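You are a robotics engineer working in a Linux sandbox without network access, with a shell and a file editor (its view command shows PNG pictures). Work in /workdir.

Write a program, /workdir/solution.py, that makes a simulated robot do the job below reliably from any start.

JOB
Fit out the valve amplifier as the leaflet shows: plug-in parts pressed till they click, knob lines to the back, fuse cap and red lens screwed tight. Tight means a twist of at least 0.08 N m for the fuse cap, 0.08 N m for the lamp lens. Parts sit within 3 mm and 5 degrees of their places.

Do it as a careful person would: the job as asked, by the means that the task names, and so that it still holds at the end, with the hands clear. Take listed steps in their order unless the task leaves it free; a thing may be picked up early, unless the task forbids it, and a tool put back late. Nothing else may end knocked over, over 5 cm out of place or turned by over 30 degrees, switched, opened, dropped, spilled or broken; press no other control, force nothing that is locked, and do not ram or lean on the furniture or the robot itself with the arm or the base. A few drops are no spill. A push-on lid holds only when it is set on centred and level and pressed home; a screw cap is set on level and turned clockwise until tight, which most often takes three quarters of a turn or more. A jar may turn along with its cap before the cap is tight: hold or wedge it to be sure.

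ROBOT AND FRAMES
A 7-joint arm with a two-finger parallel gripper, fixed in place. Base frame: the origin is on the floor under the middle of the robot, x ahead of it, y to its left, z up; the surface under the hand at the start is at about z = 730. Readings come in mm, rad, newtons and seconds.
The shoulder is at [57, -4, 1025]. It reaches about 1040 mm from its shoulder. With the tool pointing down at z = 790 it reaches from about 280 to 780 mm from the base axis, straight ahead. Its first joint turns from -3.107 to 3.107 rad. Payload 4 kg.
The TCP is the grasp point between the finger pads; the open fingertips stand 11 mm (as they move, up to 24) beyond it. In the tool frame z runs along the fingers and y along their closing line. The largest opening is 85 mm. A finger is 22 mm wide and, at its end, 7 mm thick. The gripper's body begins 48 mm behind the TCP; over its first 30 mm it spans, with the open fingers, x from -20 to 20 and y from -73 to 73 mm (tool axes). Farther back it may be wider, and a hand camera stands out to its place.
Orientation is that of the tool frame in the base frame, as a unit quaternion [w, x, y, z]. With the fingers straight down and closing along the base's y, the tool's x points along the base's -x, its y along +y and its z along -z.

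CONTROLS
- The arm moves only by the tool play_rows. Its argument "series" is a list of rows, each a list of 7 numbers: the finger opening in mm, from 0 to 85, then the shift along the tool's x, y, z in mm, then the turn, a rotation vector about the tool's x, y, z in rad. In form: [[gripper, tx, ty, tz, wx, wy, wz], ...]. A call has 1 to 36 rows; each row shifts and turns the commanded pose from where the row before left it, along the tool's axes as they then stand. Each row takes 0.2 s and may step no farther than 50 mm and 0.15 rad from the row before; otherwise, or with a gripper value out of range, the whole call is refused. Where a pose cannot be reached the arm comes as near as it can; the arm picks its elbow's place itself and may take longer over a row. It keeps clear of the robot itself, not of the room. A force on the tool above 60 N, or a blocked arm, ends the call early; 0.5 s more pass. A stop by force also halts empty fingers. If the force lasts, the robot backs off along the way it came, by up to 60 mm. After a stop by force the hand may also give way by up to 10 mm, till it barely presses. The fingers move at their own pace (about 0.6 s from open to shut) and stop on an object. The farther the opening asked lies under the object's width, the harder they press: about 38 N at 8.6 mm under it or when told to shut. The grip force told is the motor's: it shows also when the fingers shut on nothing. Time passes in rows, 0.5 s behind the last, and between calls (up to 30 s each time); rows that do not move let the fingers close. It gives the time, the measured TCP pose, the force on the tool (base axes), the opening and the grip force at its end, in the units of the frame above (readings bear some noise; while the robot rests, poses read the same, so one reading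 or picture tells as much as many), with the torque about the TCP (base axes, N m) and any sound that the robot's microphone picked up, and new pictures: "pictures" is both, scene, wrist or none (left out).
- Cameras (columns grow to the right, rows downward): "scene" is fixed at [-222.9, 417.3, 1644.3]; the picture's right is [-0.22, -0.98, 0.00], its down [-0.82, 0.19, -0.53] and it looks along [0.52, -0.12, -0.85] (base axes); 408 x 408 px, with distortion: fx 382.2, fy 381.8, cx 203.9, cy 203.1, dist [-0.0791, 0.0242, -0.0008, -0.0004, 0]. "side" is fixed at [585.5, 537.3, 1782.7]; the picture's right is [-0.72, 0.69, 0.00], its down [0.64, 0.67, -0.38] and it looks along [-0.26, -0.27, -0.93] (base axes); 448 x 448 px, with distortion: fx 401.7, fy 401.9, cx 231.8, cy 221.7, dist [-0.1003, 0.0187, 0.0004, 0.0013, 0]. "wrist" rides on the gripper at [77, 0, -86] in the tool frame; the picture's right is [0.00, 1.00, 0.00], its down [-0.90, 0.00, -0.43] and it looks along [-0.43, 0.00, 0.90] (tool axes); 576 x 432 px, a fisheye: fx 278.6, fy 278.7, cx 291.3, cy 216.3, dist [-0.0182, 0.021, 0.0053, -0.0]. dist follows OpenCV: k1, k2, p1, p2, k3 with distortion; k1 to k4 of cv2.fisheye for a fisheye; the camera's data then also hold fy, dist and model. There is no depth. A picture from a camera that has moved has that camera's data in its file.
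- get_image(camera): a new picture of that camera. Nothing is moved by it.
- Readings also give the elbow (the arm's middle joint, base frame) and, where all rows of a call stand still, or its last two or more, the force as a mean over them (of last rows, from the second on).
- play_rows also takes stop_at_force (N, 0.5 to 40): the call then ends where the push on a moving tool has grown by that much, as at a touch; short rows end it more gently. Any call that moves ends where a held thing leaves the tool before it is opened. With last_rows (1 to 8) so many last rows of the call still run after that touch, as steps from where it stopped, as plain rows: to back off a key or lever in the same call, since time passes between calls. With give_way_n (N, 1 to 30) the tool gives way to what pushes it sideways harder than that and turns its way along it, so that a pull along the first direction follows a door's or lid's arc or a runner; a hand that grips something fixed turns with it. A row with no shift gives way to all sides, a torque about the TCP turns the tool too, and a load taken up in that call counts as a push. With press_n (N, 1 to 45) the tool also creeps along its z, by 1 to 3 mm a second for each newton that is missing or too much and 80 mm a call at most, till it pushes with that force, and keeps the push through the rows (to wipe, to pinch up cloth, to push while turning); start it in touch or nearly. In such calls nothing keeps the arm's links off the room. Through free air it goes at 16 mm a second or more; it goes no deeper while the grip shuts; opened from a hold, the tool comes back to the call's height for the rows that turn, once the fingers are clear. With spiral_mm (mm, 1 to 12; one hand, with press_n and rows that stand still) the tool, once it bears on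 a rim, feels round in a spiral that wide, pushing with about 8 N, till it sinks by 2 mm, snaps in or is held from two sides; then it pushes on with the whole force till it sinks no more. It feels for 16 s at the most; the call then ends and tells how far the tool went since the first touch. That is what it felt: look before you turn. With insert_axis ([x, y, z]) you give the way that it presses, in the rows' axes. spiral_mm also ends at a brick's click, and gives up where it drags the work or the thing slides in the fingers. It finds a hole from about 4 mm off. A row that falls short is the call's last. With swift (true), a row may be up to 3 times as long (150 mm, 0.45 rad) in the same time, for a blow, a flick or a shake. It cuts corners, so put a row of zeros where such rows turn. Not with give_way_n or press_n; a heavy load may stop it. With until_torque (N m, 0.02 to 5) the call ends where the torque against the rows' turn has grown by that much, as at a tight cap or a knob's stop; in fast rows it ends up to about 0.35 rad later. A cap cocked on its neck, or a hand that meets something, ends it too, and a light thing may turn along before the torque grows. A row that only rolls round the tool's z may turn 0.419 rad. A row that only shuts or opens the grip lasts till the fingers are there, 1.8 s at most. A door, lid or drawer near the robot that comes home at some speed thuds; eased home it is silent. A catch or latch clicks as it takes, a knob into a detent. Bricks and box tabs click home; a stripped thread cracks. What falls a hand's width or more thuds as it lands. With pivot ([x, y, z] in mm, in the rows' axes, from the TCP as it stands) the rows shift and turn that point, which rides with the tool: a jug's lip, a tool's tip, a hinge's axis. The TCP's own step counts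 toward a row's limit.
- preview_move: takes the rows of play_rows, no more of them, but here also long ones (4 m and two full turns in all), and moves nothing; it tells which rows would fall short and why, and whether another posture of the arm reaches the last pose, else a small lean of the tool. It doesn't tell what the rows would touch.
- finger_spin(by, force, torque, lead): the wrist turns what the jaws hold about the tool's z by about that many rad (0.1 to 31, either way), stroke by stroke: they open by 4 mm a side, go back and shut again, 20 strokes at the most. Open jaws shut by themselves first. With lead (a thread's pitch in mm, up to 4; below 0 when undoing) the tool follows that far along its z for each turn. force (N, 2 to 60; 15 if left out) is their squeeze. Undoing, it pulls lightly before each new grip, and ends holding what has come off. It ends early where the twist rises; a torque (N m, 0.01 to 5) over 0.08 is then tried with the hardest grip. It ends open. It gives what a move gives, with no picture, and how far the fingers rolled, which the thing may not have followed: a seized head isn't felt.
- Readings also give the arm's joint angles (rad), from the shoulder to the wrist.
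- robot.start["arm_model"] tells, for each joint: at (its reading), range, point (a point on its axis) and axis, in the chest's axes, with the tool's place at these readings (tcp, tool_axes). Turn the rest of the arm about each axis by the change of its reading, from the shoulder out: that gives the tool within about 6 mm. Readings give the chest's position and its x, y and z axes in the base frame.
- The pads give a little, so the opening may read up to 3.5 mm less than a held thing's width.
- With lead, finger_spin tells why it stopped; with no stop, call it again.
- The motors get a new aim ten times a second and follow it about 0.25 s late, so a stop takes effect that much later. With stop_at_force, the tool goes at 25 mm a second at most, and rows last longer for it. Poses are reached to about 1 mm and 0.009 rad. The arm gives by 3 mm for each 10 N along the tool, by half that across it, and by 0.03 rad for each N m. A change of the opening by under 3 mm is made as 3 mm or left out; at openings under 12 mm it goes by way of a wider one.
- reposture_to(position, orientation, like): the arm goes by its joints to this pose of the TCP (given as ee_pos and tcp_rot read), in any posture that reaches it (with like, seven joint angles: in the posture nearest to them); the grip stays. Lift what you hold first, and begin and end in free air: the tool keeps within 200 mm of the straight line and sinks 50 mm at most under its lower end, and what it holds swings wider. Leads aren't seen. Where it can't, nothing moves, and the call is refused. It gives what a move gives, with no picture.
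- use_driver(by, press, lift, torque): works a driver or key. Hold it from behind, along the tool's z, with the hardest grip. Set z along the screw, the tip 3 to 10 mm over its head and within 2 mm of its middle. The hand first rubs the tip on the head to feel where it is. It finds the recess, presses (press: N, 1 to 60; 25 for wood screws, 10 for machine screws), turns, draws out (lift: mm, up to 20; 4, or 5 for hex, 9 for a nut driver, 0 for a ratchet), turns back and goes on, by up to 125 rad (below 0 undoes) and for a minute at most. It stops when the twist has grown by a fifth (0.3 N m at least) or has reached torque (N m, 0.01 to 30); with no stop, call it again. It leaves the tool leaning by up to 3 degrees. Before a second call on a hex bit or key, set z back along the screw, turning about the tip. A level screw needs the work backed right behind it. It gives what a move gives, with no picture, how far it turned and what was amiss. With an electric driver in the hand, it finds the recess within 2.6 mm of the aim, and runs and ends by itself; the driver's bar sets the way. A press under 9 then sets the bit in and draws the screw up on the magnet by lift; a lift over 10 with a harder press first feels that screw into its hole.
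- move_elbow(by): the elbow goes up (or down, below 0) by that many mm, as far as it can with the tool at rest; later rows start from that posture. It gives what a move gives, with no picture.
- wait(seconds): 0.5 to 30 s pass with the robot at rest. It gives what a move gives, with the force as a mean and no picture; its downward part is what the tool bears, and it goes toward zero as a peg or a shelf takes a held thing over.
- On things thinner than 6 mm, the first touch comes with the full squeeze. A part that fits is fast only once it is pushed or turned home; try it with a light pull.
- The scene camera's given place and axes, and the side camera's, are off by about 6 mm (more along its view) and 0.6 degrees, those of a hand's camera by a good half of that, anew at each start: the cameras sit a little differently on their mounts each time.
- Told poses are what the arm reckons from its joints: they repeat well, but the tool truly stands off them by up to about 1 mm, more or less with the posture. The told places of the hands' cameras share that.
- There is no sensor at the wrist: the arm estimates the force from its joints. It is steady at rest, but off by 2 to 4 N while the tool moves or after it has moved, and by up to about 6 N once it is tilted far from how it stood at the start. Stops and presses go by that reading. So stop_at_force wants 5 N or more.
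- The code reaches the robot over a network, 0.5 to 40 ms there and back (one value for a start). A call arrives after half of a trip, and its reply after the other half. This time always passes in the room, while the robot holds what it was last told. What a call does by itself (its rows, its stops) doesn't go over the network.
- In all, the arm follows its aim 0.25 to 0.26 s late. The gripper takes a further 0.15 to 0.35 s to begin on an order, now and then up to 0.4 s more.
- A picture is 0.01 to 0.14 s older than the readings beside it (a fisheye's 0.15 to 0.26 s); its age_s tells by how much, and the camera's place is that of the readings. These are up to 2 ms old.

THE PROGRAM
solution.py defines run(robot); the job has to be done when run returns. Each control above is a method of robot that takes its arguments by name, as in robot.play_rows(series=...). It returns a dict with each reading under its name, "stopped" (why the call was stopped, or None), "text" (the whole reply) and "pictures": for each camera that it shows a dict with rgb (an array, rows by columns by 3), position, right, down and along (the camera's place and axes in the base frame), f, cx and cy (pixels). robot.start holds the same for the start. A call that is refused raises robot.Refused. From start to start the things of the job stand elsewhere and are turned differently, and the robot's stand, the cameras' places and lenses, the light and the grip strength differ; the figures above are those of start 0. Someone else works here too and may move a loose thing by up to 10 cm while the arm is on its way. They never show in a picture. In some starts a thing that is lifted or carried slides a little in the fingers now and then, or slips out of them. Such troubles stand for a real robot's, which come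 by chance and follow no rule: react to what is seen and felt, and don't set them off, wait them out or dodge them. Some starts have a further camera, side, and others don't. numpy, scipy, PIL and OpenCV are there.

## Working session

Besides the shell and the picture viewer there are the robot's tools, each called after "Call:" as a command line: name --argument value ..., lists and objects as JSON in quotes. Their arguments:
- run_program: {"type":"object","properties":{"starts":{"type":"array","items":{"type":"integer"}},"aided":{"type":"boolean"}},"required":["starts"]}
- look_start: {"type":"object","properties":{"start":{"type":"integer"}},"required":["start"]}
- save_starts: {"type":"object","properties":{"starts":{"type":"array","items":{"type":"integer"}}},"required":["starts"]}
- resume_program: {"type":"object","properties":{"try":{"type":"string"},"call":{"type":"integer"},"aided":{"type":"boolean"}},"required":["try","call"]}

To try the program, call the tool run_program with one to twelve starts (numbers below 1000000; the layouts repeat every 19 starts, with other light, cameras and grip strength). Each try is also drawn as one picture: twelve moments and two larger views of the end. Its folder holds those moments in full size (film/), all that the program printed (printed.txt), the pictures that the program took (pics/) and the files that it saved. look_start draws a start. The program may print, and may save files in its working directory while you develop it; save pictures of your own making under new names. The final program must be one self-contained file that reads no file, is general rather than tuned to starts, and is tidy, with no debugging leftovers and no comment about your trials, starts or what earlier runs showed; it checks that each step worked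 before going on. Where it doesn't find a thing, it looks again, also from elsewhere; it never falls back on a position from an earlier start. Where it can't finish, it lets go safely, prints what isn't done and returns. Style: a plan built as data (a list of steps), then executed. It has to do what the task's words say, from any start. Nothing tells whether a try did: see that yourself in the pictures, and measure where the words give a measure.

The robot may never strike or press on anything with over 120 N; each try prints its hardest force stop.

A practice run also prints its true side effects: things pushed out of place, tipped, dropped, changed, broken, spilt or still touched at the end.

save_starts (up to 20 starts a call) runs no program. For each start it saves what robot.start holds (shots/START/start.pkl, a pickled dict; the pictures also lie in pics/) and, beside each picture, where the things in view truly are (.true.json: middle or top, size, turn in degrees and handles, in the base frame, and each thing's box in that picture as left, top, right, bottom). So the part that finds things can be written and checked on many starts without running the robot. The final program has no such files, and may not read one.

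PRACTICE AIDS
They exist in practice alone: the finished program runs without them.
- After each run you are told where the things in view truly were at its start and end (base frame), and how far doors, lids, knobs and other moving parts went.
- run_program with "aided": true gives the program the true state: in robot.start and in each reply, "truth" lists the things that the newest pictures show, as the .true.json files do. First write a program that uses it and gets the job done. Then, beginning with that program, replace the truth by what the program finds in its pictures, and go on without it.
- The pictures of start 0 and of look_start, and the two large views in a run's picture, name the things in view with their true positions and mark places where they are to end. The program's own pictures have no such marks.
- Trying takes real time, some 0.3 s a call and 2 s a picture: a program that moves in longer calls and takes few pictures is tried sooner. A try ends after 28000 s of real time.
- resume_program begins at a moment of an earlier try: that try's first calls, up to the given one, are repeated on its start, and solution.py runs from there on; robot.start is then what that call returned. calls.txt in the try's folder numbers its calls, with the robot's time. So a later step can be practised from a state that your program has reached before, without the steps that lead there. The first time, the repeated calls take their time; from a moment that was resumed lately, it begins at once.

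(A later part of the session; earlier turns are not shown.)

```bash
cd /workdir && cat src/40_find.py
```

```text
# ---------------------------------------------------------------- finding parts

MAT_COLOUR = np.array([71.0, 93.0, 77.0])
# Each material is a few blobs in (brightness, warmth, pinkness): their share, middle and spread, all in hundredths.
COLOURS = {
    'mat': ((96, 443, -4, -22, 16, 2, 2), (4, 403, 0, -20, 32, 4, 3)),
    'table': ((62, 520, 16, -7, 13, 3, 2), (26, 539, 10, -10, 11, 3, 2), (12, 546, 2, -13, 10, 4, 3)),
    'rack': ((66, 522, 24, -10, 12, 3, 2), (26, 533, 16, -9, 11, 4, 3), (8, 487, 23, -8, 16, 4, 2)),
    'chassis': ((96, 532, 6, -6, 11, 2, 2), (4, 455, 10, -6, 33, 3, 2)),
    'rack side': ((60, 502, 23, -9, 20, 3, 2), (40, 523, 20, -10, 11, 4, 3)),
    'chassis side': ((84, 471, 9, -9, 15, 3, 2), (16, 417, 8, -14, 24, 8, 4)),
    'hole': ((64, 405, 31, -14, 24, 11, 4), (36, 412, 3, -15, 14, 4, 3)),
    'blue': ((59, 448, -42, 7, 17, 6, 2), (41, 456, -22, 3, 41, 13, 5)),
    'stripe': ((100, 492, -17, 4, 24, 6, 2),),
    'red': ((57, 404, 71, 54, 24, 8, 8), (43, 428, 41, 27, 38, 12, 13)),
    'brown': ((81, 443, 25, 0, 25, 11, 6), (19, 384, 56, -5, 31, 5, 4)),
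    'black': ((44, 427, 0, -1, 32, 2, 2), (39, 371, 1, -12, 52, 4, 6), (17, 415, 19, -6, 39, 8, 3)),
    'hollow': ((59, 444, 0, -2, 55, 3, 3), (41, 346, 4, -8, 44, 5, 9)),
    'metal': ((47, 501, 1, -1, 19, 3, 2), (35, 544, -4, -1, 14, 3, 2), (18, 455, 5, -8, 29, 8, 5)),
    'brass': ((68, 439, 38, -26, 33, 15, 6), (32, 496, 23, -14, 26, 7, 4)),
    'frosted': ((82, 509, 6, -6, 16, 4, 2), (18, 468, 3, -12, 17, 2, 3)),
    'plate': ((53, 427, -1, -3, 20, 3, 3), (27, 428, 8, -4, 32, 6, 3), (20, 467, -4, -1, 30, 3, 2)),
    'getter': ((51, 451, 0, -3, 33, 5, 3), (31, 467, 14, -8, 30, 4, 3), (18, 414, -2, -14, 19, 3, 4)),
    'stem': ((100, 454, 14, -9, 32, 8, 4),),
    'mica': ((68, 462, 5, -5, 29, 6, 3), (32, 434, 0, -6, 21, 3, 3)),
    'pins': ((38, 506, 10, -6, 24, 4, 3), (34, 475, 1, -4, 43, 5, 3), (29, 450, -2, -10, 26, 3, 5)),
    'glass': ((43, 426, -2, -14, 17, 3, 4), (35, 495, 14, -8, 20, 5, 2), (22, 450, 11, -8, 28, 9, 3)),
    'dark red': ((100, 350, 55, 40, 30, 15, 15),),
}
GROUNDS = ('table', 'mat', 'rack', 'chassis', 'rack side', 'chassis side', 'hole')
PLAIN_GROUND = ((75, 0, 0, 0, 4, 1.5, 1.5), (21, -6, 0, 0, 11, 2.2, 2), (4, -35, 1, 0, 25, 3, 3))  # against its own mean
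MATERIALS = [name for name in COLOURS if name not in GROUNDS] + ['mirror', 'outside']
STENCIL_ANGLES = np.radians(np.arange(0, 180.1, 7.5))
SPOTS, EDGES = 192, 96
LEAST_SCORE, SURE_SCORE = 0.4, 0.65
PLACE_HEIGHT = 9.0  # how far above the ground parts are looked for


@dataclass
class Stencil:
    """What a kind looks like from each of the STENCIL_ANGLES to its axis. Points are given along the axis, toward
    the camera and sideways, from the part's middle."""
    spots: np.ndarray
    materials: np.ndarray
    area: np.ndarray
    edges: np.ndarray
    tangents: np.ndarray


def draw_kind(kind, angle, pixel=0.5):
    """Draws a kind as seen from this angle to its axis: its spots, their materials, its area, its edges."""
    to_picture = np.array([[math.sin(angle), -math.cos(angle), 0], [0, 0, 1], [math.cos(angle), math.sin(angle), 0]])
    surface, material, edges = [], [], []
    for name, *line in kind.skin:
        line = np.reshape(line, (-1, 2)) - [kind.length / 2, 0]
        for a, b in zip(line, line[1:]):
            h, r = np.linspace(a, b, 2 + int(np.linalg.norm(b - a) / (0.7 * pixel))).T[:, :, None]
            t = np.linspace(0, math.pi, 2 + int(max(a[1], b[1]) * math.pi / (0.7 * pixel)))
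            surface.append(np.stack([h + 0 * t, r * np.cos(t), r * np.sin(t)], axis=-1).reshape(-1, 3))
            dh, dr = unit(b - a)
            grazing = np.abs(dh * np.cos(t) * math.sin(angle) - dr * math.cos(angle)) + 0 * h < 0.6
            material.append(np.where(grazing & (name == 'metal'), MATERIALS.index('mirror'), MATERIALS.index(name)).ravel())
            slope = (b[1] - a[1]) * math.cos(angle) / ((b[0] - a[0]) * math.sin(angle) + 1e-9)
            if abs(slope) < 1 and a[0] != b[0]:
                ends = [np.array([h, r * slope, r * math.sqrt(1 - slope ** 2)]) for h, r in (a, b)]
                count = 1 + int(abs(b[0] - a[0]) * math.sin(angle) / 1.5)
                edges += [[*(ends[0] + (ends[1] - ends[0]) * (i + 0.5) / count), *unit(ends[1] - ends[0])] for i in range(count)]
        for h, r in line[line[:, 1] > 0]:
            for t in (np.arange(int(2 * r)) + 0.5) * math.pi / int(2 * r):
                tangent = np.array([0, -math.sin(t), math.cos(t)])
                if np.linalg.norm((to_picture @ tangent)[:2]) > 0.4:
                    edges.append([h, r * math.cos(t), r * math.sin(t), *tangent])
    surface, material, edges = np.vstack(surface), np.concatenate(material), np.array(edges)
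    flat = surface @ to_picture.T
    offset, outside = int((kind.length / 2 + 28) / pixel), MATERIALS.index('outside')

    def cell(p):
        return np.rint(p[:, 0] / pixel).astype(int) + offset, np.abs(np.rint(p[:, 1] / pixel)).astype(int)

    depth = flat[:, 2] - 1000 * (material == MATERIALS.index('glass'))
    order = np.argsort(depth)
    shown = np.full((2 * offset, 60), -1)
    shown[cell(flat[order])] = order
    label = np.where(shown >= 0, material[shown], outside)
    away = cv2.distanceTransform((shown < 0).astype(np.uint8), cv2.DIST_L2, 5) * pixel
    rows, columns = np.nonzero((away == 0) | ((away > 1.2) & (away < 3)))
    order = np.lexsort((columns * (-1) ** (rows // 6), rows // 6, label[rows, columns]))
    pick = order[((np.arange(SPOTS) + 0.5) / SPOTS * len(order)).astype(int)]
    rows, columns = rows[pick], columns[pick]
    _, nearest = cKDTree(flat[::7, :2]).query(np.column_stack([rows - offset, columns]) * pixel)
    spot_depth = np.where(shown[rows, columns] >= 0, flat[shown[rows, columns], 2], flat[::7][nearest, 2])
    spots = np.column_stack([(rows - offset) * pixel, columns * pixel * (-1) ** np.arange(SPOTS), spot_depth]) @ to_picture

    at, normal = edges[:, :3] @ to_picture.T, unit((edges[:, 3:] @ to_picture.T)[:, 1::-1] * [1, -1])
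    sides = [cell(at[:, :2] + normal * step) for step in (0.8, -0.8)]
    behind = np.minimum(*[np.where(shown[side] >= 0, depth[shown[side]], -1000) for side in sides])
    edges = edges[(label[sides[0]] != label[sides[1]]) & (behind < at[:, 2] + 2.5)]
    edges = edges[np.linspace(0, len(edges) - 1, EDGES // 2).astype(int)]
    edges = np.vstack([edges, edges * [1, 1, -1, 1, 1, -1]])
    return spots, label[rows, columns], 2 * (shown >= 0).sum() * pixel ** 2, edges[:, :3], edges[:, 3:]


@functools.lru_cache(maxsize=None)
def stencil(kind):
    columns = [np.array(column) for column in zip(*(draw_kind(kind, angle) for angle in STENCIL_ANGLES))]
    return Stencil(*(column if column.dtype.kind == 'i' else column.astype(np.float32) for column in columns))


def surfaces_seen(view):
    """For each pixel: how far away the fixed kit is, and which of the GROUNDS shows there (-1 for anything else)."""
    height, width = view.free.shape
    rays = view.rays(grid(np.arange(0.5, width, 2), np.arange(0.5, height, 2), 0)[..., :2])
    reach, which = first_surface(view.eye, view.eye + rays)
    reach = np.minimum(reach, 2000)
    hit = view.eye + rays * reach[..., None]
    ground = np.where((which < 4) & (hit[..., 0] < OTHER_THINGS[0][0]), which, -1)
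    side = hit[..., 2] < BLOCK_HI[np.clip(which, 0, 3), 2] - 0.01
    ground = np.where(side & (ground >= 0), np.array([-1, 1, 4, 5])[np.clip(which, 0, 3)], ground)
    for x, y, radius in RACK_HOLES:
        ground[(which == 2) & (np.hypot(hit[..., 0] - x, hit[..., 1] - y) < radius)] = 6
    for s in SOCKETS:
        for z in (CHASSIS_TOP, (CHASSIS_TOP + s.rim) / 2, s.rim):
            toward = np.array([s.x, s.y, z]) - view.eye
            ground[rays @ toward > math.sqrt(max(toward @ toward - (s.outer + 4) ** 2, 0))] = -1
    reach = cv2.dilate(reach.astype(np.float32), np.ones((3, 3)))
    return [cv2.resize(image.astype(np.float32), (width, height), interpolation=cv2.INTER_NEAREST) for image in (reach, ground)]


def blob_density(features, blobs):
    total = 0
    for share, *shape in blobs:
        t = 1 / (1 + sum(((f - m) / s) ** 2 for f, m, s in zip(features, shape, shape[3:])) / 10)
        total = total + 1e4 * share / math.prod(shape[3:]) * (t * t * t) ** 2
    return total


def local_mean(images, weight):
    """The images' weighted means over some 40 pixels around each pixel."""
    def spread(image):
        small = cv2.resize(image, None, fx=1 / 8, fy=1 / 8, interpolation=cv2.INTER_AREA)
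        return cv2.GaussianBlur(small, (0, 0), 2.2) + 0.002 * small.mean()
    total = spread(weight) + 1e-12
    return np.stack([cv2.resize(spread(image * weight) / total, weight.shape[::-1]) for image in images])


class Evidence:
    """For each pixel of a view: how much likelier each material is there than the bare kit, and its edges."""

    def __init__(self, view):
        self.view = view
        depth, ground = surfaces_seen(view)
        self.depth = depth * (view.free > 0)
        self.colour = np.log(cv2.GaussianBlur(view.rgb, (0, 0), 0.6) * self.balance(view, ground) + 6)
        r, g, b = np.moveaxis(100 * self.colour, -1, 0)
        self.features = features = np.stack([(r + g + b) / 3, (r - b) / 2, (r + b) / 2 - g])
        density = {name: blob_density(features, blobs) for name, blobs in COLOURS.items()}
        anything = sum(density.values()) / len(density)
        for i, name in enumerate(GROUNDS[:4]):
            here = (ground == i) * view.free
            if here.sum() > 500:
                for _ in range(2):
                    share = density[name] / (density[name] + 3 * anything + 100)
                    density[name] = blob_density(features - local_mean(features, here * share), PLAIN_GROUND)
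        shows = [cv2.dilate((ground == i).astype(np.uint8), np.ones((4, 4), np.uint8)) for i in range(-1, len(GROUNDS))]
        room = (depth > 1000) * view.free
        unknown = np.where(room, 0.6 * anything + 0.3 * blob_density(features - local_mean(features, room), PLAIN_GROUND), 1.5 * anything)
        bare = np.maximum.reduce([unknown * shows[0]] + [density[name] * mask for name, mask in zip(GROUNDS, shows[1:])])
        density['mirror'] = 0.6 * bare + 0.7 * density['metal'] + 0.2 * density['glass']
        for name in ('glass', 'stem', 'pins', 'mica'):
            density[name] = density[name] + 0.25 * bare
        bare = bare + anything * np.where(sum(shows) > 1, 0.8, 0.15).astype(np.float32) + 3
        odds = [np.log((density[name] + 3) / bare).clip(-3, 4) / 3 for name in MATERIALS[:-1]]
        self.foreground = np.maximum.reduce(odds) * view.free
        self.odds = np.stack(odds + [0.25 - 0.7 * np.maximum(self.foreground, 0)]).astype(np.float32)
        dx, dy = (cv2.Sobel(self.colour, cv2.CV_32F, *order, scale=1 / 8) for order in ((1, 0), (0, 1)))
        self.tensor = np.dstack([(dx * dx).mean(axis=2), (dx * dy).mean(axis=2), (dy * dy).mean(axis=2)])

    @staticmethod
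    def balance(view, ground):
        """Gains that give the mat, or else the chassis or table, its usual colour."""
        for block, usual in ((1, MAT_COLOUR), (3, [207, 209, 183]), (0, [213, 200, 157])):
            pixels = view.rgb[(ground == block) & (view.free > 0)]
            if len(pixels) > 3000:
                return (usual / np.median(pixels[::5], axis=0)).astype(np.float32)
        return np.ones(3, np.float32)

    def explain(self, part):
        """Takes away the evidence that this part accounts for."""
        mask = np.zeros(self.depth.shape, np.uint8)
        cv2.fillConvexPoly(mask, cv2.convexHull(np.rint(self.view.project(part.balls()[:, :3])).astype(np.int32)), 1)
        mask = cv2.dilate(mask, np.ones((3, 3), np.uint8)) > 0
        self.odds[:-1, mask] = np.minimum(self.odds[:-1, mask], 0)
        self.odds[-1, mask] = self.foreground[mask] = 0
        self.tensor[mask] *= 0.05

    def worth(self, points):
        """How well this view shows these places."""
        distance = np.linalg.norm(points - self.view.eye, axis=-1)
        return (sample(self.depth, self.view.project(points)) > distance - 3) * (200 / distance) ** 3

    def rate(self, kind, middles, axes, stride=1, sharp=True, like=None):
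        """For many poses of a kind: how well each fits the picture, what share of it shows, and its area. If a
        pose is given that they are all like, they share its stencil."""
        view, shape = self.view, stencil(kind)
        toward = view.eye - middles
        distance = np.linalg.norm(toward, axis=1, keepdims=True)
        cosine = np.clip((axes * toward).sum(axis=1) / distance[:, 0], -1, 1)
        front = unit(toward / distance - axes * cosine[:, None] + 1e-6)
        frames = (np.stack([axes, front, np.cross(axes, front)], axis=1) @ view.pose.R).astype(np.float32)
        centre = (-toward @ view.pose.R)[:, None].astype(np.float32)
        angle = np.arccos(cosine) if like is None else np.full(len(axes), angle_between(like.axis, view.eye - like.middle))
        index = np.rint(angle / STENCIL_ANGLES[1]).astype(int)

        def seen(points):
            own = points[index] @ frames + centre
            pixels = view.project_own(own)
            column = np.clip(pixels[..., 0] + 0.5, 0, self.depth.shape[1] - 1).astype(np.int32)
            row = np.clip(pixels[..., 1] + 0.5, 0, self.depth.shape[0] - 1).astype(np.int32)
            inside = (row > 0) & (row < self.depth.shape[0] - 1) & (column > 0) & (column < self.depth.shape[1] - 1)
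            return pixels, row, column, inside & (self.depth[row, column] > np.sqrt((own * own).sum(axis=-1)) - 4)

        _, row, column, shown = seen(shape.spots[:, ::stride])
        fit = (self.odds[shape.materials[index, ::stride], row, column] * shown).mean(axis=1)
        if sharp:
            pixels, _, _, edge_shown = seen(shape.edges)
            x, y = np.moveaxis(unit(seen(shape.edges + shape.tangents)[0] - pixels), -1, 0)
            xx, xy, yy = np.moveaxis(sample(self.tensor, pixels), -1, 0)
            strength = np.sqrt(np.maximum((xx - yy) * (y * y - x * x) - 4 * xy * x * y, 0))
            fit = fit + ((strength / (strength + 0.08) - 0.15) * edge_shown).mean(axis=1)
        return fit, shown.mean(axis=1), shape.area[index]


def best_views(evidences, point, count):
    """The views that show this place best, each with its weight."""
    worth = np.array([e.worth(point[None])[0] for e in evidences])
    order = [i for i in np.argsort(-worth)[:count] if worth[i] > 0.2 * worth.max()]
    return [(evidences[i], math.sqrt(worth[i])) for i in order]


def rate(chosen, kind, middles, axes, **options):
    """The fit of many poses over the chosen views, and the area that each accounts for."""
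    total, shown, area = 0, 0, 0
    for evidence, weight in chosen:
        fit, share, size = evidence.rate(kind, middles, axes, **options)
        total, shown, area = total + weight * size * fit, shown + weight * size * np.maximum(share, 0.6), area + weight * size * share
    return total / shown, area / sum(weight for _, weight in chosen)


@functools.lru_cache(maxsize=None)
def floor_map():
    places = grid(np.arange(-700.0, 700), np.arange(-300.0, 400), 0)
    height = np.maximum(cv2.erode(floor_height(places), np.ones((3, 3))), TABLE_TOP * (places[..., 1] > BLOCK_LO[0, 1] - 3))
    behind = (np.abs(places[..., 0]) < LEAFLET_HALF - 2) & (places[..., 1] > LEAFLET_FOOT[1] + 2)
    height[behind] = LEAFLET_FOOT[2] - (places[behind, 1] - LEAFLET_FOOT[1] - 2) * LEAFLET_NORMAL[1] / LEAFLET_NORMAL[2]
    for x, y, radius in RACK_HOLES:
        height[np.hypot(places[..., 0] - x, places[..., 1] - y) < radius + 1.5] = MAT_TOP
    for s in CLAMPS + WHITE_SOCKETS:
        radius = np.hypot(places[..., 0] - s.x, places[..., 1] - s.y)
        height[(s.inner < radius) & (radius < s.outer)] = s.rim
    return height


def hover(kind, middles, axes):
    """How far poses of a kind are above the surfaces that would bear them (below 0: sunk into them)."""
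    points = Part(kind, np.zeros(3), UP).balls()[::2, :3]
    side = unit(np.cross(axes, UP) + [1e-6, 0, 0])
    points = points @ np.stack([np.cross(side, axes), side, axes], axis=1) + middles[:, None]
    column, row = (np.clip(points[..., i] + low + 0.5, 0, size - 1).astype(int) for i, low, size in ((0, 700, 1400), (1, 300, 700)))
    return (points[..., 2] - floor_map()[row, column]).min(axis=1)


def refine(part, chosen, spread, rounds, freedom=(1, 1, 1, 1, 1), borne=True, count=48):
    """Moves the part to where it fits the views best. Its freedom is in x, y, z, tilt and azimuth. A part that is
    borne has to touch the ground."""
    random = np.random.default_rng(1)
    start, lever = part, max(part.kind.length / 2.5, 8)
    basis, mask = np.array(across(part.axis)), np.array(freedom, float)
    mean, root = np.zeros(5), np.diag(mask * spread)

    def score(values):
        middles, axes = start.middle + values[:, :3], unit(start.axis + values[:, 3:] @ basis / lever)
        fit, _ = rate(chosen, part.kind, middles, axes, like=part)
        if borne:
            fit = fit - 0.4 * np.tanh(np.maximum(np.abs(hover(part.kind, middles, axes)) - 1, 0) / 8)
        return fit, middles, axes

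    for _ in range(rounds):
        noise = random.standard_normal((count // 2, 5))
        values = mean + np.vstack([noise, -noise]) @ root.T
        elite = values[np.argsort(-score(values)[0])[:count // 5]]
        scatter = (elite - mean).T @ (elite - mean) / len(elite)
        root = np.linalg.cholesky(0.6 * scatter + 0.3 * root @ root.T + 1e-9 * np.eye(5)) * mask[:, None]
        mean = elite.mean(axis=0)
        (fit,), (middle,), (axis,) = score(mean[None])
        part = replace(part, middle=middle, axis=axis, score=float(fit))
    return part


def rack_places(kind):
    """The poses in which this kind stands in the holes of the rack that are made for it."""
    sunk = min(RACK_TOP - MAT_TOP, kind.drums[0][1])
    return [Part(kind, np.array([x, y, RACK_TOP - sunk + kind.length / 2]), UP)
            for x, y, radius in RACK_HOLES if 0.3 < radius - kind.drums[0][2] < 1.2 and (kind is FUSE or len(kind.drums) > 2)]


def at_rest(part):
    """The nearest pose in which the part lies flat or stands, if there is one close by."""
    kind, standing = part.kind, abs(part.axis[2]) > 0.7
    axis = UP * np.sign(part.axis[2]) if standing else heading(math.atan2(part.axis[1], part.axis[0]), math.radians(kind.rest[0]))
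    height = kind.length / 2 if standing else kind.rest[1]
    middle = part.middle * [1, 1, 0] + UP * (height + min(BLOCK_HI[:4, 2], key=lambda z: abs(z + height - part.middle[2])))
    if angle_between(axis, part.axis) < 0.45 and abs(middle[2] - part.middle[2]) < 7:
        return replace(part, middle=middle, axis=axis)
    return None


def knob_line(part, chosen):
    """The azimuth of the white line on top of an upright part, and how much brighter it is than the rest."""
    angles = np.radians(np.arange(0, 360, 2))
    spokes = part.at(part.kind.length) + np.array([heading(a) for a in angles])[:, None] * np.arange(4, 8.6, 0.5)[:, None]
    chosen = [(e, weight) for e, weight in chosen if e.worth(spokes).min() > 0]
    if not chosen:
        return 0.0, 0.0
    profile = sum(weight * sample(e.colour, e.view.project(spokes)).mean(axis=(1, 2)) for e, weight in chosen)
    profile = (profile - np.median(profile)) / sum(weight for _, weight in chosen)
    bright = np.maximum(profile - 0.5 * profile.max(), 0) * (np.cos(angles - angles[profile.argmax()]) > 0.7)
    return math.atan2(bright @ np.sin(angles), bright @ np.cos(angles)), float(profile.max())


def line_direction(view, top, guess, reach):
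    """The exact azimuth of the line on a knob's level top, whose middle is known to within reach, and how well
    the line stands out."""
    grey = np.log(view.rgb.mean(axis=2) + 25)
    face = grid(np.arange(2.0 - reach, 8.1 + reach, 0.25), np.arange(-2.5 - reach, 2.6 + reach, 0.25), 0)

    def trace(azimuth):
        patch = sample(grey, view.project(top + face @ about_z(azimuth).T))
        ridge = np.minimum(patch[6:-6] - patch[12:], patch[6:-6] - patch[:-12])
        bars = np.lib.stride_tricks.sliding_window_view(ridge, 25, axis=1)
        strength = (bars.mean(axis=2) - 0.5 * bars.std(axis=2))[4:-4]
        row, column = np.unravel_index(strength.argmax(), strength.shape)
        return strength.max(), patch[row + 4:row + 17, column:column + 25]

    azimuth = max(guess + np.radians(np.arange(-24, 25, 4)), key=lambda a: trace(a)[0])
    for _ in range(3):
        bar = trace(azimuth)[1]
        weight = np.maximum(bar - (0.7 * np.maximum(bar[0], bar[-1]) + 0.3 * bar.max(axis=0)), 0) + 1e-6
        azimuth += np.polyfit(np.arange(25), np.arange(13) @ weight / weight.sum(axis=0), 1)[0]
    return azimuth, trace(azimuth)[0]


def settle(part, evidences):
    """The part's exact pose: in the rack or resting flat if the views allow that, else leaning."""
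    chosen = best_views(evidences, part.middle, 5)
    if not chosen:
        return replace(part, score=0.0)
    free = refine(part, chosen, 1.5, 8)
    options = [(free, 0.0)]
    flat = at_rest(free)
    if flat:
        alike = angle_between(flat.axis, free.axis) < 0.09 and abs(flat.middle[2] - free.middle[2]) < 3.5
        bonus = 0.03 if flat.axis[2] < -0.9 else 0.08
        options[0] = (free, -0.2 * alike)
        options.append((refine(flat, chosen, 0.8, 5, (1, 1, 0, 0, abs(flat.axis[2]) < 0.9), count=30), bonus))
    for racked in rack_places(part.kind):
        if np.linalg.norm(racked.middle - part.middle) < 10:
            options.append((refine(racked, chosen, 0.4, 4, (1, 1, 0, 0, 0), count=30), 0.4 if part.kind is FUSE else 0.2))
    best, bonus = max(options, key=lambda option: option[0].score + option[1])
    if best.kind in (KNOB, FUSE_CAP) and best.axis[2] > 0.9:
        line, contrast = knob_line(best, chosen)
        lined = np.clip((contrast - 0.35) / 0.15, -1, 1)
        bonus += 0.2 * lined if best.kind is KNOB else -0.2 * max(lined, 0)
        best = replace(best, line=line if best.kind is KNOB and best.axis[2] > 0.9999 else None)
    if best.kind.length > 50 and floor_height(best.middle) == CHASSIS_TOP:
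        bonus += 0.22  # a long part there shows against sockets and other parts
    return replace(best, score=best.score + bonus)


def ends_agree(part, chosen):
    """From -1 to 1: whether the end faces of a shield or fuse cap look as they should. The cap's open end and the
    shield's lid show a dark middle, and the lid mirrors the coloured ground."""
    a, b = across(part.axis)
    ring, total = np.array([a * math.cos(t) + b * math.sin(t) for t in np.arange(24) * math.pi / 12]), 0.0
    for (evidence, _), side in itertools.product(chosen if part.kind in (SHIELD, FUSE_CAP) else (), (1, -1)):
        face, view = part.at(part.kind.length * (side > 0)), evidence.view
        if side * part.axis @ unit(view.eye - face) > 0.2 and evidence.worth(face + 8 * ring).min() > 0:
            inner, outer = (np.median([sample(f, view.project(face + ring[:, None] * np.array(radii)[:, None])).mean(axis=1)
                                       for f in evidence.features], axis=1) for radii in ((4, 5, 6), (8.5, 9.3, 10.1)))
            marked = max((outer[0] - inner[0]) / 45, math.hypot(*outer[1:]) / 12 * (part.kind is SHIELD))
            total += side * np.clip(marked - 1, -1, 1) * (1 if part.kind is SHIELD else -1)
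    return float(np.clip(total, -1, 1))


def right_way_round(part, evidences):
    """The part, or the same with its ends swapped if that fits better."""
    chosen = best_views(evidences, part.middle, 5)
    swapped = settle(replace(part, axis=-part.axis, line=None), evidences)
    return max((part, swapped), key=lambda option: option.score + 0.1 * ends_agree(option, chosen))


def resting_poses(kind, places):
    """The ways in which a part can rest on the ground just under these places: middles [place, way] and axes [way]."""
    tilt, height = math.radians(kind.rest[0]), kind.rest[1]
    count = 24 if kind.length > 60 else 16
    axes = [heading(2 * math.pi * i / count, tilt) for i in range(count)] + [UP, -UP]
    heights = [height] * count + [kind.length / 2] * 2
    for tilt in np.radians([35, 62, 120]):
        axes += [heading(i * math.pi / 6, tilt) for i in range(12)]
        heights += [kind.length / 2 * abs(math.cos(tilt)) * 0.6 + height * 0.6] * 12
    return places[:, None] + UP * (np.array(heights)[:, None] - PLACE_HEIGHT), np.array(axes)


def candidates(kind, evidences, places):
    """Rough poses near the places in which a part of this kind may be."""
    if kind.length > 60:
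        places = places[np.rint(places[:, :2].sum(axis=1) / 4) % 2 == 0]
    worth = np.array([e.worth(places) for e in evidences])
    worth = np.sqrt(worth * (worth >= np.sort(worth, axis=0)[-min(2, len(evidences))]))
    middles, axes = resting_poses(kind, places)
    fit = np.zeros((len(places), len(axes)))
    for evidence, weight in zip(evidences, worth):
        use = np.flatnonzero(weight)
        if len(use):
            value = evidence.rate(kind, middles[use].reshape(-1, 3), np.tile(axes, (len(use), 1)), stride=5, sharp=False)[0]
            fit[use] += value.reshape(len(use), -1) * (weight[use] / worth[:, use].sum(axis=0))[:, None]
    fit[:, -36:] -= 0.06
    found = []
    while len(found) < 80 and fit.size and fit.max() > 0.05:
        i, j = np.unravel_index(fit.argmax(), fit.shape)
        found.append(Part(kind, middles[i, j], axes[j], fit[i, j]))
        near = np.linalg.norm(places - places[i], axis=1) < max(12, kind.length * 0.3)
        fit[np.ix_(near, axes @ axes[j] > 0.5)] = 0
        fit[near] -= 0.05
    return found


def overlaps(a, b):
    """Whether two parts would reach well into each other."""
    def core(part):
        radius = min(max(r for _, _, r in part.kind.drums), part.kind.length / 2, 15)
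        return np.array([part.at(h) for h in np.linspace(radius, part.kind.length - radius, 7)]), radius
    (p, r), (q, s) = core(a), core(b)
    return np.linalg.norm(p[:, None] - q, axis=-1).min() < 0.7 * (r + s)


def find_parts(evidences, area, wanted, seated, elsewhere=()):
    """Looks for loose parts within the area (x from, to, y from, to), at most as many of each kind as are wanted.
    One that is too many, together with those that are thought to be elsewhere, has to be seen well."""
    shafts = [Part(FUSE, np.array([s.x, s.y, s.rim + 1 - FUSE.length / 2]), UP) for s in SHAFTS]  # they look like fuses
    known, listed = [*seated, *elsewhere, *shafts], collections.Counter(part.kind for part in elsewhere)
    for evidence in evidences:
        for part in known:
            evidence.explain(part)
    places = grid(np.arange(area[0], area[1], 4.0), np.arange(area[2], area[3], 4.0), 0).reshape(-1, 3)
    places[:, 2] = np.maximum(floor_height(places), TABLE_TOP) + PLACE_HEIGHT
    behind_leaflet = (np.abs(places[:, 0]) < LEAFLET_HALF + 15) & (places[:, 1] > LEAFLET_FOOT[1] + 25)
    places = places[(places[:, 2] < CHASSIS_TOP + 20) & (places[:, 1] > BLOCK_LO[0, 1] - 8) & ~behind_leaflet]
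    places = np.vstack([places, places[places[:, 2] > CHASSIS_TOP] + 13 * UP])
    marks = [cv2.dilate(cv2.blur(e.foreground, (3, 3)), np.ones((5, 5), np.uint8)) for e in evidences]

    def marked(points, least):
        worth = np.array([e.worth(points) for e in evidences]) ** 2
        strength = np.array([sample(mark, e.view.project(points)) for e, mark in zip(evidences, marks)])
        return (worth * strength).sum(axis=0) > least * worth.sum(axis=0)

    places = places[marked(places, 0.45) | (marked(places + 54 * UP, 0.7) & marked(places + 40 * UP, 0.3))]
    wanted, found, queue, order = dict(wanted), [], [], itertools.count()

    def enter(part, stage, hope):
        """Queues a pose by how much of the pictures it may yet account for."""
        chosen = best_views(evidences, part.middle, 5)
        if chosen:
            (fit,), (size,) = rate(chosen, part.kind, part.middle[None], part.axis[None])
            score = part.score if stage == 2 else fit + hope
            if score > LEAST_SCORE:
                heapq.heappush(queue, (-(score - 0.3) * size ** 0.7, next(order), stage, len(found), part, hope))

    for kind in [kind for kind, count in wanted.items() if count]:
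        for part in candidates(kind, evidences, places) if len(places) else ():
            enter(part, 0, 0.4)
        for part in rack_places(kind):
            if area[0] < part.middle[0] < area[1] and area[2] < part.middle[1] < area[3]:
                enter(part, 1, 0.5)
    while queue:
        _, _, stage, seen, part, hope = heapq.heappop(queue)
        if not wanted[part.kind] or any(overlaps(part, other) for other in (*found, *known)):
            continue
        if any(np.linalg.norm(other.middle - part.middle) < 90 for other in found[seen:]):
            enter(part, min(stage, 1), hope)
        elif stage == 0:
            enter(refine(part, best_views(evidences, part.middle, 3), 2.5, 5, count=36), 1, 0.3)
        elif stage == 1:
            enter(settle(part, evidences), 2, hope)
        elif wanted[part.kind] > listed[part.kind] or part.score > SURE_SCORE:
            part = right_way_round(part, evidences)
            found.append(part)
            wanted[part.kind] -= 1
            for evidence in evidences:
                evidence.explain(part)
    return found
```

```bash
cd /workdir && cat src/50_plan.py
```

```text
# ---------------------------------------------------------------- planning how to hold and move a part

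SPIN_STROKE = 1.3
LEAST_ROOM = 0.9


@dataclass(frozen=True, eq=False)
class Hold:
    """A way to hold a kind. The tool's pose is given in the part's frame, whose origin is its middle and whose z is
    its axis; the hand is on the side of +x. Holds of one family differ only by a shift."""
    tool: Pose
    width: float
    family: tuple
    cost: float                  # how insecure it is
    push_cost: float = math.inf  # how badly it suits setting the part in

    def part(self, kind):
        """The held part, in the tool's frame."""
        return Part(kind, np.zeros(3), UP).moved(self.tool.inverse())


def side_holds(kind, low, high, radius):
    """Holds across the part, with the pads on the stretch from low to high."""
    tip, hs = finger_tip(2 * radius), np.arange(low, high, 0.5)
    hand = hand_balls(round(2 * radius))
    pads = (hand[:, 3] == 0) & (np.abs(hand[:, 1]) < radius + 0.6)
    body = Obstacles([Part(kind, np.zeros(3), UP)], above=math.inf)
    wider = Obstacles([Part(replace(kind, drums=[d for d in kind.drums if d[2] > radius + 0.5]), np.zeros(3), UP)], above=math.inf)
    for degrees, side in itertools.product((0, 10, 20, 30, 36, 42, 48, 55, 63, 72, 81, 90, 105, 120, 128, 136, 144, 160, 180), (1, -1)):
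        s, c = math.sin(math.radians(degrees)), math.cos(math.radians(degrees))
        x, z = side * np.array([c, 0, -s]), np.array([-s, 0, -c])
        deep = 11 * abs(c) + min(12, kind.length / 3) * s
        reaches = {deep} | {r for r in (kind.rest[1] - 2, kind.rest[1] - 4, 9, 6, 3.5) if 3 < r < deep - 1 and degrees > 25}
        for reach, h in itertools.product(reaches if degrees % 180 or side > 0 else (), np.arange(low - 8, high + 6, 2.0 if kind.length < 40 else 4.0)):
            end = np.array([11 * abs(c) - reach, 0, h])
            offset = hs[:, None] * UP - end
            touching = hs[(np.abs(offset @ x) < 11.01) & (offset @ z < 0) & (offset @ z > -36)]
            tool = Pose(end - z * tip - UP * kind.length / 2, np.column_stack([x, np.cross(z, x), z]))
            if len(touching) < 10 or body.clearance(placed(hand[hand[:, 3] > 0], tool)) < 2.5 or wider.clearance(placed(hand[pads], tool)) < 0.9:
                continue
            cost = 14 / len(touching) + 2 / reach + abs(touching.mean() - kind.length / 2) / 70
            yield Hold(tool, 2 * radius, (degrees, side), cost, touching.mean() / 45 + 0.3 * (side < 0) + degrees / 200)


def end_holds(kind):
    """Holds with the pads on the part's two ends."""
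    radius = kind.rest[1]
    reaches = {min(reach, 11) for reach in (radius - 2, radius - 3.3, radius / 2.5) if reach > 2.5 and kind.length < 70}
    for side, reach, aside in itertools.product((1, -1), reaches, (0, 4, -4, 7.5, -7.5)):
        x, z = np.array([0.0, side, 0.0]), np.array([-1.0, 0.0, 0.0])
        tool = Pose(z * (reach - finger_tip(kind.length)) + x * aside, np.column_stack([x, np.cross(z, x), z]))
        yield Hold(tool, kind.length, ('ends', side), 1.8 + 2 / reach + abs(aside) / radius)


@functools.lru_cache(maxsize=None)
def holds(kind):
    return [hold for grip in kind.grips for hold in side_holds(kind, *grip)] + list(end_holds(kind))


@dataclass(frozen=True, eq=False)
class Contact:
    """Where the hand takes or leaves a part, how wide it is open then, and the free places nearby at which it
    is without the part and with it."""
    pose: Pose
    opening: float
    cost: float
    empty: Pose = None
    laden: Pose = None

    def moved(self, by):
        return replace(self, pose=by @ self.pose, empty=by @ self.empty, laden=by @ self.laden)


def sight_line(pose, part):
    """Balls that fill the way from the hand's camera to the top of a part."""
    points = np.linspace(part.at(part.kind.length), pose.apply(CAMERA_MOUNT.p), 24)
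    return np.column_stack([points, np.linspace(9, 2, 24)])[2:]


class Site:
    """A part in one pose among others, and the ways in which the hand can get at it there. With a sweep, the hand
    must be able to turn clockwise by that much. If the part is watched, the hand's camera must see its top."""

    def __init__(self, arm, part, others, sweep=0.0, watched=False):
        self.arm, self.part, self.sweep, self.watched = arm, part, sweep, watched
        others = [other for other in others if np.linalg.norm(other.middle - part.middle) < 420]
        self.floor = min(part.balls()[:, 2].min(), float(floor_height(part.middle))) + 2.5
        self.walls, self.around = Obstacles(others, above=self.floor), Obstacles(others)
        self.itself = Obstacles([part], above=math.inf)
        upright = abs(part.axis[2]) > 0.75
        self.rolls = range(0, 360, 15) if upright else (0, 10, -10, 20, -20, 30, -30, 42, -42, 55, -55, 65, -65)
        self.roll_cost = 0 if upright else 1 / 70
        first = across(part.axis)[0] if part.line is None else heading(part.line)
        frame = np.column_stack([first, np.cross(part.axis, first), part.axis])
        self.frames = {roll: Pose(part.middle, frame @ about_z(math.radians(roll))) for roll in self.rolls}
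        self.efforts, self.contacts, self.best_contacts = {}, {}, {}
        self.clashes = collections.defaultdict(list)  # places of the hand, and how far around them it cannot be

    def pose(self, hold, roll):
        return self.frames[roll] @ hold.tool

    def swept(self, pose):
        return [pose @ Pose(np.zeros(3), about_z(a)) for a in np.linspace(0, self.sweep, 6 if self.sweep else 1)]

    def effort(self, hold, roll):
        """How awkward the arm's posture is for holds of this family."""
        key = hold.family, roll
        if key not in self.efforts:
            pose = self.pose(hold, roll)
            high_enough = pose.p[2] - 300 * pose.R[2, 2] > TABLE_TOP + 50
            self.efforts[key] = 0.6 * self.arm.posture([pose.raised(50), *self.swept(pose)])[1] + abs(roll) * self.roll_cost if high_enough else math.inf
        return self.efforts[key]

    def contact(self, hold, roll):
        """The contact for this hold and roll, its ways not yet checked; None if the hand has no room."""
        if (hold, roll) not in self.contacts:
            self.contacts[hold, roll] = self.fit_hand(hold, roll) if np.isfinite(self.effort(hold, roll)) else None
        return self.contacts[hold, roll]

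    def fit_hand(self, hold, roll):
        clashes = self.clashes[hold.family, hold.width, roll]
        if any(math.dist(hold.tool.p, place) < depth for place, depth in clashes):
            return None
        pose = self.pose(hold, roll)
        ground = self.around.clearance(placed(hand_balls(round(hold.width)), pose), 5)
        if ground < LEAST_ROOM:
            clashes.append((hold.tool.p.tolist(), LEAST_ROOM - ground))
            return None
        if self.watched and self.around.clearance(sight_line(pose, self.part), 3) < 2:
            return None
        options = []
        for extra in (12, 9) if self.sweep else (18, 12, 8, 5):
            opening = min(max(hold.width + extra, 16), WIDEST)
            room = min(self.walls.clearance(placed(hand_balls(round(opening)), p), 8) for p in self.swept(pose))
            if room > LEAST_ROOM:
                cost = self.effort(hold, roll) + 0.7 / ground + 2 / min(room, ground + 3) + 3.5 / (opening - hold.width)
                options.append(Contact(pose, opening, cost))
            if room > 6:
                break
        return min(options, key=lambda contact: contact.cost, default=None)

    def best_contact(self, hold):
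        if hold not in self.best_contacts:
            best = None
            for roll in sorted(self.rolls, key=lambda roll: self.effort(hold, roll)):
                if self.effort(hold, roll) + 0.7 > (best.cost if best else 99):
                    break
                best = min(filter(None, (best, self.contact(hold, roll))), key=lambda contact: contact.cost, default=None)
            self.best_contacts[hold] = best
        return self.best_contacts[hold]

    def way_out(self, pose, gap, direction, load=()):
        """The nearest place along the direction at which hand and load are well clear, if the way there is free."""
        for distance in range(0, 150, 6):
            there = pose.shifted(direction * distance)
            obstacles = [self.around] if load else [self.around, self.itself]
            if min(o.clearance(placed(hand_balls(gap), there), 2) for o in obstacles) < 0.4:
                return None
            whole = placed(np.vstack([hand_balls(gap, coarse=True), *load]), there)
            if distance > 20 and min(o.clearance(whole, 14) for o in obstacles) > 13:
                return there
        return None

    def with_ways(self, contact, hold):
        """The contact with its ways in and out, or None if it has none."""
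        pose, part = contact.pose, self.part
        sunk = part.axis[2] > 0.7 and part.balls()[:, 2].min() < floor_height(part.middle) - 3
        laden = self.way_out(pose, round(hold.width), part.axis if sunk else UP, [hold.part(part.kind).balls()])
        for direction in (UP, -pose.R[:, 2], unit(UP - pose.R[:, 2])) if laden else ():
            empty = self.way_out(pose, round(contact.opening), direction)
            if empty and np.isfinite(self.arm.posture([empty, pose, laden])[1]):
                return replace(contact, empty=empty, laden=laden)
        return None


@dataclass(frozen=True, eq=False)
class Move:
    """Takes a part from one pose to another in a single hold."""
    part: Part
    goal: Part
    hold: Hold
    take: Contact
    leave: Contact
    cost: float


def plan_move(source, target, usable, limit=12.0):
    """The best move between two sites that costs less than the limit. `usable` lists (cost, hold), cheapest first."""
    paired = source.part.line is not None and target.part.line is not None
    queue, order = [], itertools.count()
    for cost, hold in [*usable, (math.inf, None)]:
        while queue and queue[0][0] < cost + 2.2:
            total, _, best, take, leave = heapq.heappop(queue)
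            take = source.with_ways(take, best)
            leave = take and target.with_ways(leave, best)
            if leave:
                return Move(source.part, target.part, best, take, leave, total)
        if cost + 1.5 > limit and not queue:
            break
        if hold is None or not any(np.isfinite(target.effort(hold, roll)) for roll in target.rolls):
            continue
        for roll in source.rolls if paired else (None,):
            take = source.contact(hold, roll) if paired else source.best_contact(hold)
            leave = take and (target.contact(hold, roll) if paired else target.best_contact(hold))
            if leave and cost + take.cost + leave.cost < limit:
                heapq.heappush(queue, (cost + take.cost + leave.cost, next(order), hold, take, leave))
    return None


def free_places(arm, part, others, count=40):
    """Poses in which the part can be put down on level ground with room around it, the best first."""
    kind, cell, corner = part.kind, 4.0, np.array([-560.0, -224.0])
    cells = grid(np.arange(corner[0], 561, cell), np.arange(corner[1], 161, cell), 0)
    cells[..., 2] = height = floor_height(cells)
    uneven = cv2.dilate(height, np.ones((3, 3))) != cv2.erode(height, np.ones((3, 3)))
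    for x, y, radius in RACK_HOLES:
        uneven |= np.hypot(cells[..., 0] - x, cells[..., 1] - y) < radius + 2
    taken = (height > RACK_TOP) | ((np.abs(cells[..., 0]) < LEAFLET_HALF) & (cells[..., 1] > LEAFLET_FOOT[1] - 10))
    for other in others:
        cv2.fillConvexPoly(taken.view(np.uint8), cv2.convexHull(np.rint((other.balls()[:, :2] - corner) / cell).astype(np.int32)), 1)
    to_edge, to_thing = (cell * cv2.distanceTransform((~mask).astype(np.uint8), cv2.DIST_L2, 5) for mask in (uneven, taken))

    spots = cells[14:-8:3, 8:-8:3].reshape(-1, 3)
    inward = np.arctan2(*(arm.shoulder - spots)[:, 1::-1].T)
    remote = (np.linalg.norm(spots - part.middle, axis=1) / 600 + 0.3 * (spots[:, 1] < -140)
              + np.abs(np.linalg.norm((spots - arm.shoulder)[:, :2], axis=1) - 490) / 250)
    azimuths = [*np.arange(12) * math.pi / 6, *([None] if kind.stands else [])]
    cost = np.empty((len(azimuths), len(spots)))
    for row, azimuth in zip(cost, azimuths):
        line = np.zeros((1, 3)) if azimuth is None else np.outer(np.linspace(-0.5, 0.5, 7), heading(azimuth) * kind.length)
        edge, room = (sample(image, ((spots[:, None] + line)[..., :2] - corner) / cell).min(axis=1) for image in (to_edge, to_thing))
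        room = np.minimum(room - kind.rest[1], 80)
        askew = 0 if azimuth is None else 0.1 + 0.2 * np.abs(np.abs(wrap(azimuth - inward)) - 1)
        row[:] = np.where((edge > (kind.rest[1] + 5 if azimuth is None else 12)) & (room > 14), 25 / np.maximum(room, 1) + remote + askew, np.inf)
    for _ in range(count):
        if not np.isfinite(cost).any():
            break
        way, i = np.unravel_index(cost.argmin(), cost.shape)
        if azimuths[way] is None:
            yield Part(kind, spots[i] + UP * kind.length / 2, UP)
        else:
            yield Part(kind, spots[i] + UP * kind.rest[1], heading(azimuths[way], math.radians(kind.rest[0])))
        near = np.linalg.norm(spots - spots[i], axis=1) < 70
        cost[:, near] += 0.12
        cost[way, near] = np.inf


def carrying_holds(kind):
    return sorted(((hold.cost, hold) for hold in holds(kind)), key=lambda pair: pair[0])


def setting_holds(seat):
    """The holds in which a part can be set in: a cap from straight above, a knob with its line in the camera's view."""
    def suits(hold):
        return (hold.push_cost < 9 and hold.family[0] <= (0 if seat.threaded else 90)
                and (seat.kind is not KNOB or angle_between(hold.tool.apply(CAMERA_MOUNT.p), UP) < 1))
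    return sorted(((hold.cost + hold.push_cost, hold) for hold in holds(seat.kind) if suits(hold)), key=lambda pair: pair[0])


def plan_fitting(arm, part, seat, others, staged=False):
    """The moves, at most three, that bring a loose part to its seat, the others staying where they are."""
    kind, setting = part.kind, setting_holds(seat)
    source, target = Site(arm, part, others), Site(arm, seat.part, others, SPIN_STROKE * seat.threaded, kind is KNOB)
    direct = plan_move(source, target, setting)
    best, limit = ([direct], direct.cost) if direct else (None, 24.0)
    if limit < 6.5 or (direct and staged):
        return best
    carrying = [(cost, hold) for cost, hold in carrying_holds(kind) if source.best_contact(hold)]
    stages, finishes = [Site(arm, place, others) for place in free_places(arm, part, others)], []
    for stage in stages if carrying else ():
        last = plan_move(stage, target, setting, min(8.0, limit - 2))
        first = last and plan_move(source, stage, carrying)
        if first and max(first.cost, last.cost) + 1.5 < limit:
            best, limit = [first, last], max(first.cost, last.cost) + 1.5
            if limit < 7.5:
                break
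        if last:
            finishes.append((stage, last))
    if best:
        return best
    for stage in stages if carrying else ():
        first = plan_move(source, stage, carrying)
        for later, last in finishes[:2] if first else ():
            second = plan_move(stage, later, carrying_holds(kind))
            if second:
                return [first, second, last]
    return None


def plan_clearing(arm, part, others, keep_free):
    """A move that takes a part to any free place; a place that is to be kept free is given as a part."""
    source = Site(arm, part, others)
    carrying = [(cost, hold) for cost, hold in carrying_holds(part.kind) if source.best_contact(hold)]
    room = [keep_free.moved(Pose(r * heading(a), np.eye(3))) for a in np.arange(4) * math.pi / 2 for r in (50, 100)]
    places = free_places(arm, part, others + room) if carrying else ()
    return next(filter(None, (plan_move(source, Site(arm, place, others), carrying) for place in places)), None)


def plan_touch(arm, part, others, points, azimuths, stroke):
    """Where the shut fingertips can bear from above on one of these points of a part and then make the stroke:
    a contact, or None. The azimuths are those from which the hand may lean in."""
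    site, options = Site(arm, part, others), []
    shares = np.linspace(0, 1, 2 + int(np.linalg.norm(stroke) / 15))
    for (rank, point), slant, azimuth, side in itertools.product(enumerate(points), (0, 0.3, 0.55, 0.8), azimuths, (1, -1)):
        z, low = -heading(azimuth, slant), heading(azimuth, slant + math.pi / 2)
        pose = Pose(point - 11 * low * (slant > 0) - z * finger_tip(0), np.column_stack([side * low, np.cross(z, side * low), z]))
        room = min(site.around.clearance(placed(hand_balls(0), pose.shifted(stroke * share)), 8) for share in shares)
        if room > 0.5:
            cost = arm.posture([pose.raised(50), pose, pose.shifted(stroke)])[1]
            options.append(Contact(pose, 0.0, cost + 2 * slant + 2 / room + 0.25 * rank))
    for contact in sorted(options, key=lambda contact: contact.cost):
        above = np.isfinite(contact.cost) and site.way_out(contact.pose.raised(3), 0, UP)
        if above:
            return replace(contact, empty=above)
    return None


def plan_push(arm, part, others):
    """How to push a lying part lengthwise to where the hand can take it: a contact and a stroke, or None."""
    kind, ground = part.kind, float(floor_height(part.middle))
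    walls, azimuth = Obstacles(others, above=ground + 1), math.atan2(part.axis[1], part.axis[0])
    square = round(azimuth / (math.pi / 2)) * math.pi / 2
    for azimuth, sign in itertools.product([square, azimuth] if abs(square - azimuth) < 0.35 else [azimuth], (1, -1)):
        way, axis = sign * heading(azimuth), heading(azimuth, math.radians(kind.rest[0]))
        for distance in range(20, 200, 10):
            there = replace(part, middle=part.middle + way * distance, axis=axis)
            if floor_height(there.middle + way * (kind.length / 2 + 6)) != ground or walls.clearance(there.balls()) < -2:
                break
            site = Site(arm, there, others)
            contacts = ((site.best_contact(hold), hold) for cost, hold in carrying_holds(kind) if cost < 1.6)
            if any(contact and contact.cost < 2.5 and site.with_ways(contact, hold) for contact, hold in contacts):
                behind = (part.middle - way * (kind.length / 2 + 18)) * [1, 1, 0] + UP * (ground + max(2.5, kind.rest[1] - 7))
                stroke = way * (distance + 12)
                contact = plan_touch(arm, part, others, [behind], azimuth + np.arange(4) * math.pi / 2, stroke)
                if contact:
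                    return contact, stroke
                break
    return None


def plan_roll(arm, part, others):
    """How to roll a lying part with the fingertips toward its freer side: a contact and a stroke, or None."""
    around, sideways = Obstacles(others), unit(np.cross(part.axis, UP))
    low, high, radius = max(part.kind.grips, key=lambda grip: grip[1] - grip[0])
    line = np.array([part.at(h) for h in np.linspace(low, high, 5)])
    away = max((sideways, -sideways), key=lambda way: around.clearance(balls(line + way * (radius + 8) + 5 * UP, 0)))
    azimuth = math.atan2(part.axis[1], part.axis[0])
    for lead in (5, 3, 1, -1, -3):
        points = line[[2, 1, 3]] + radius * UP - away * lead
        stroke = away * 2 * (6 + lead)
        contact = plan_touch(arm, part, others, points, (azimuth, azimuth + math.pi), stroke - UP)
        if contact:
            return contact, stroke
    return None
```

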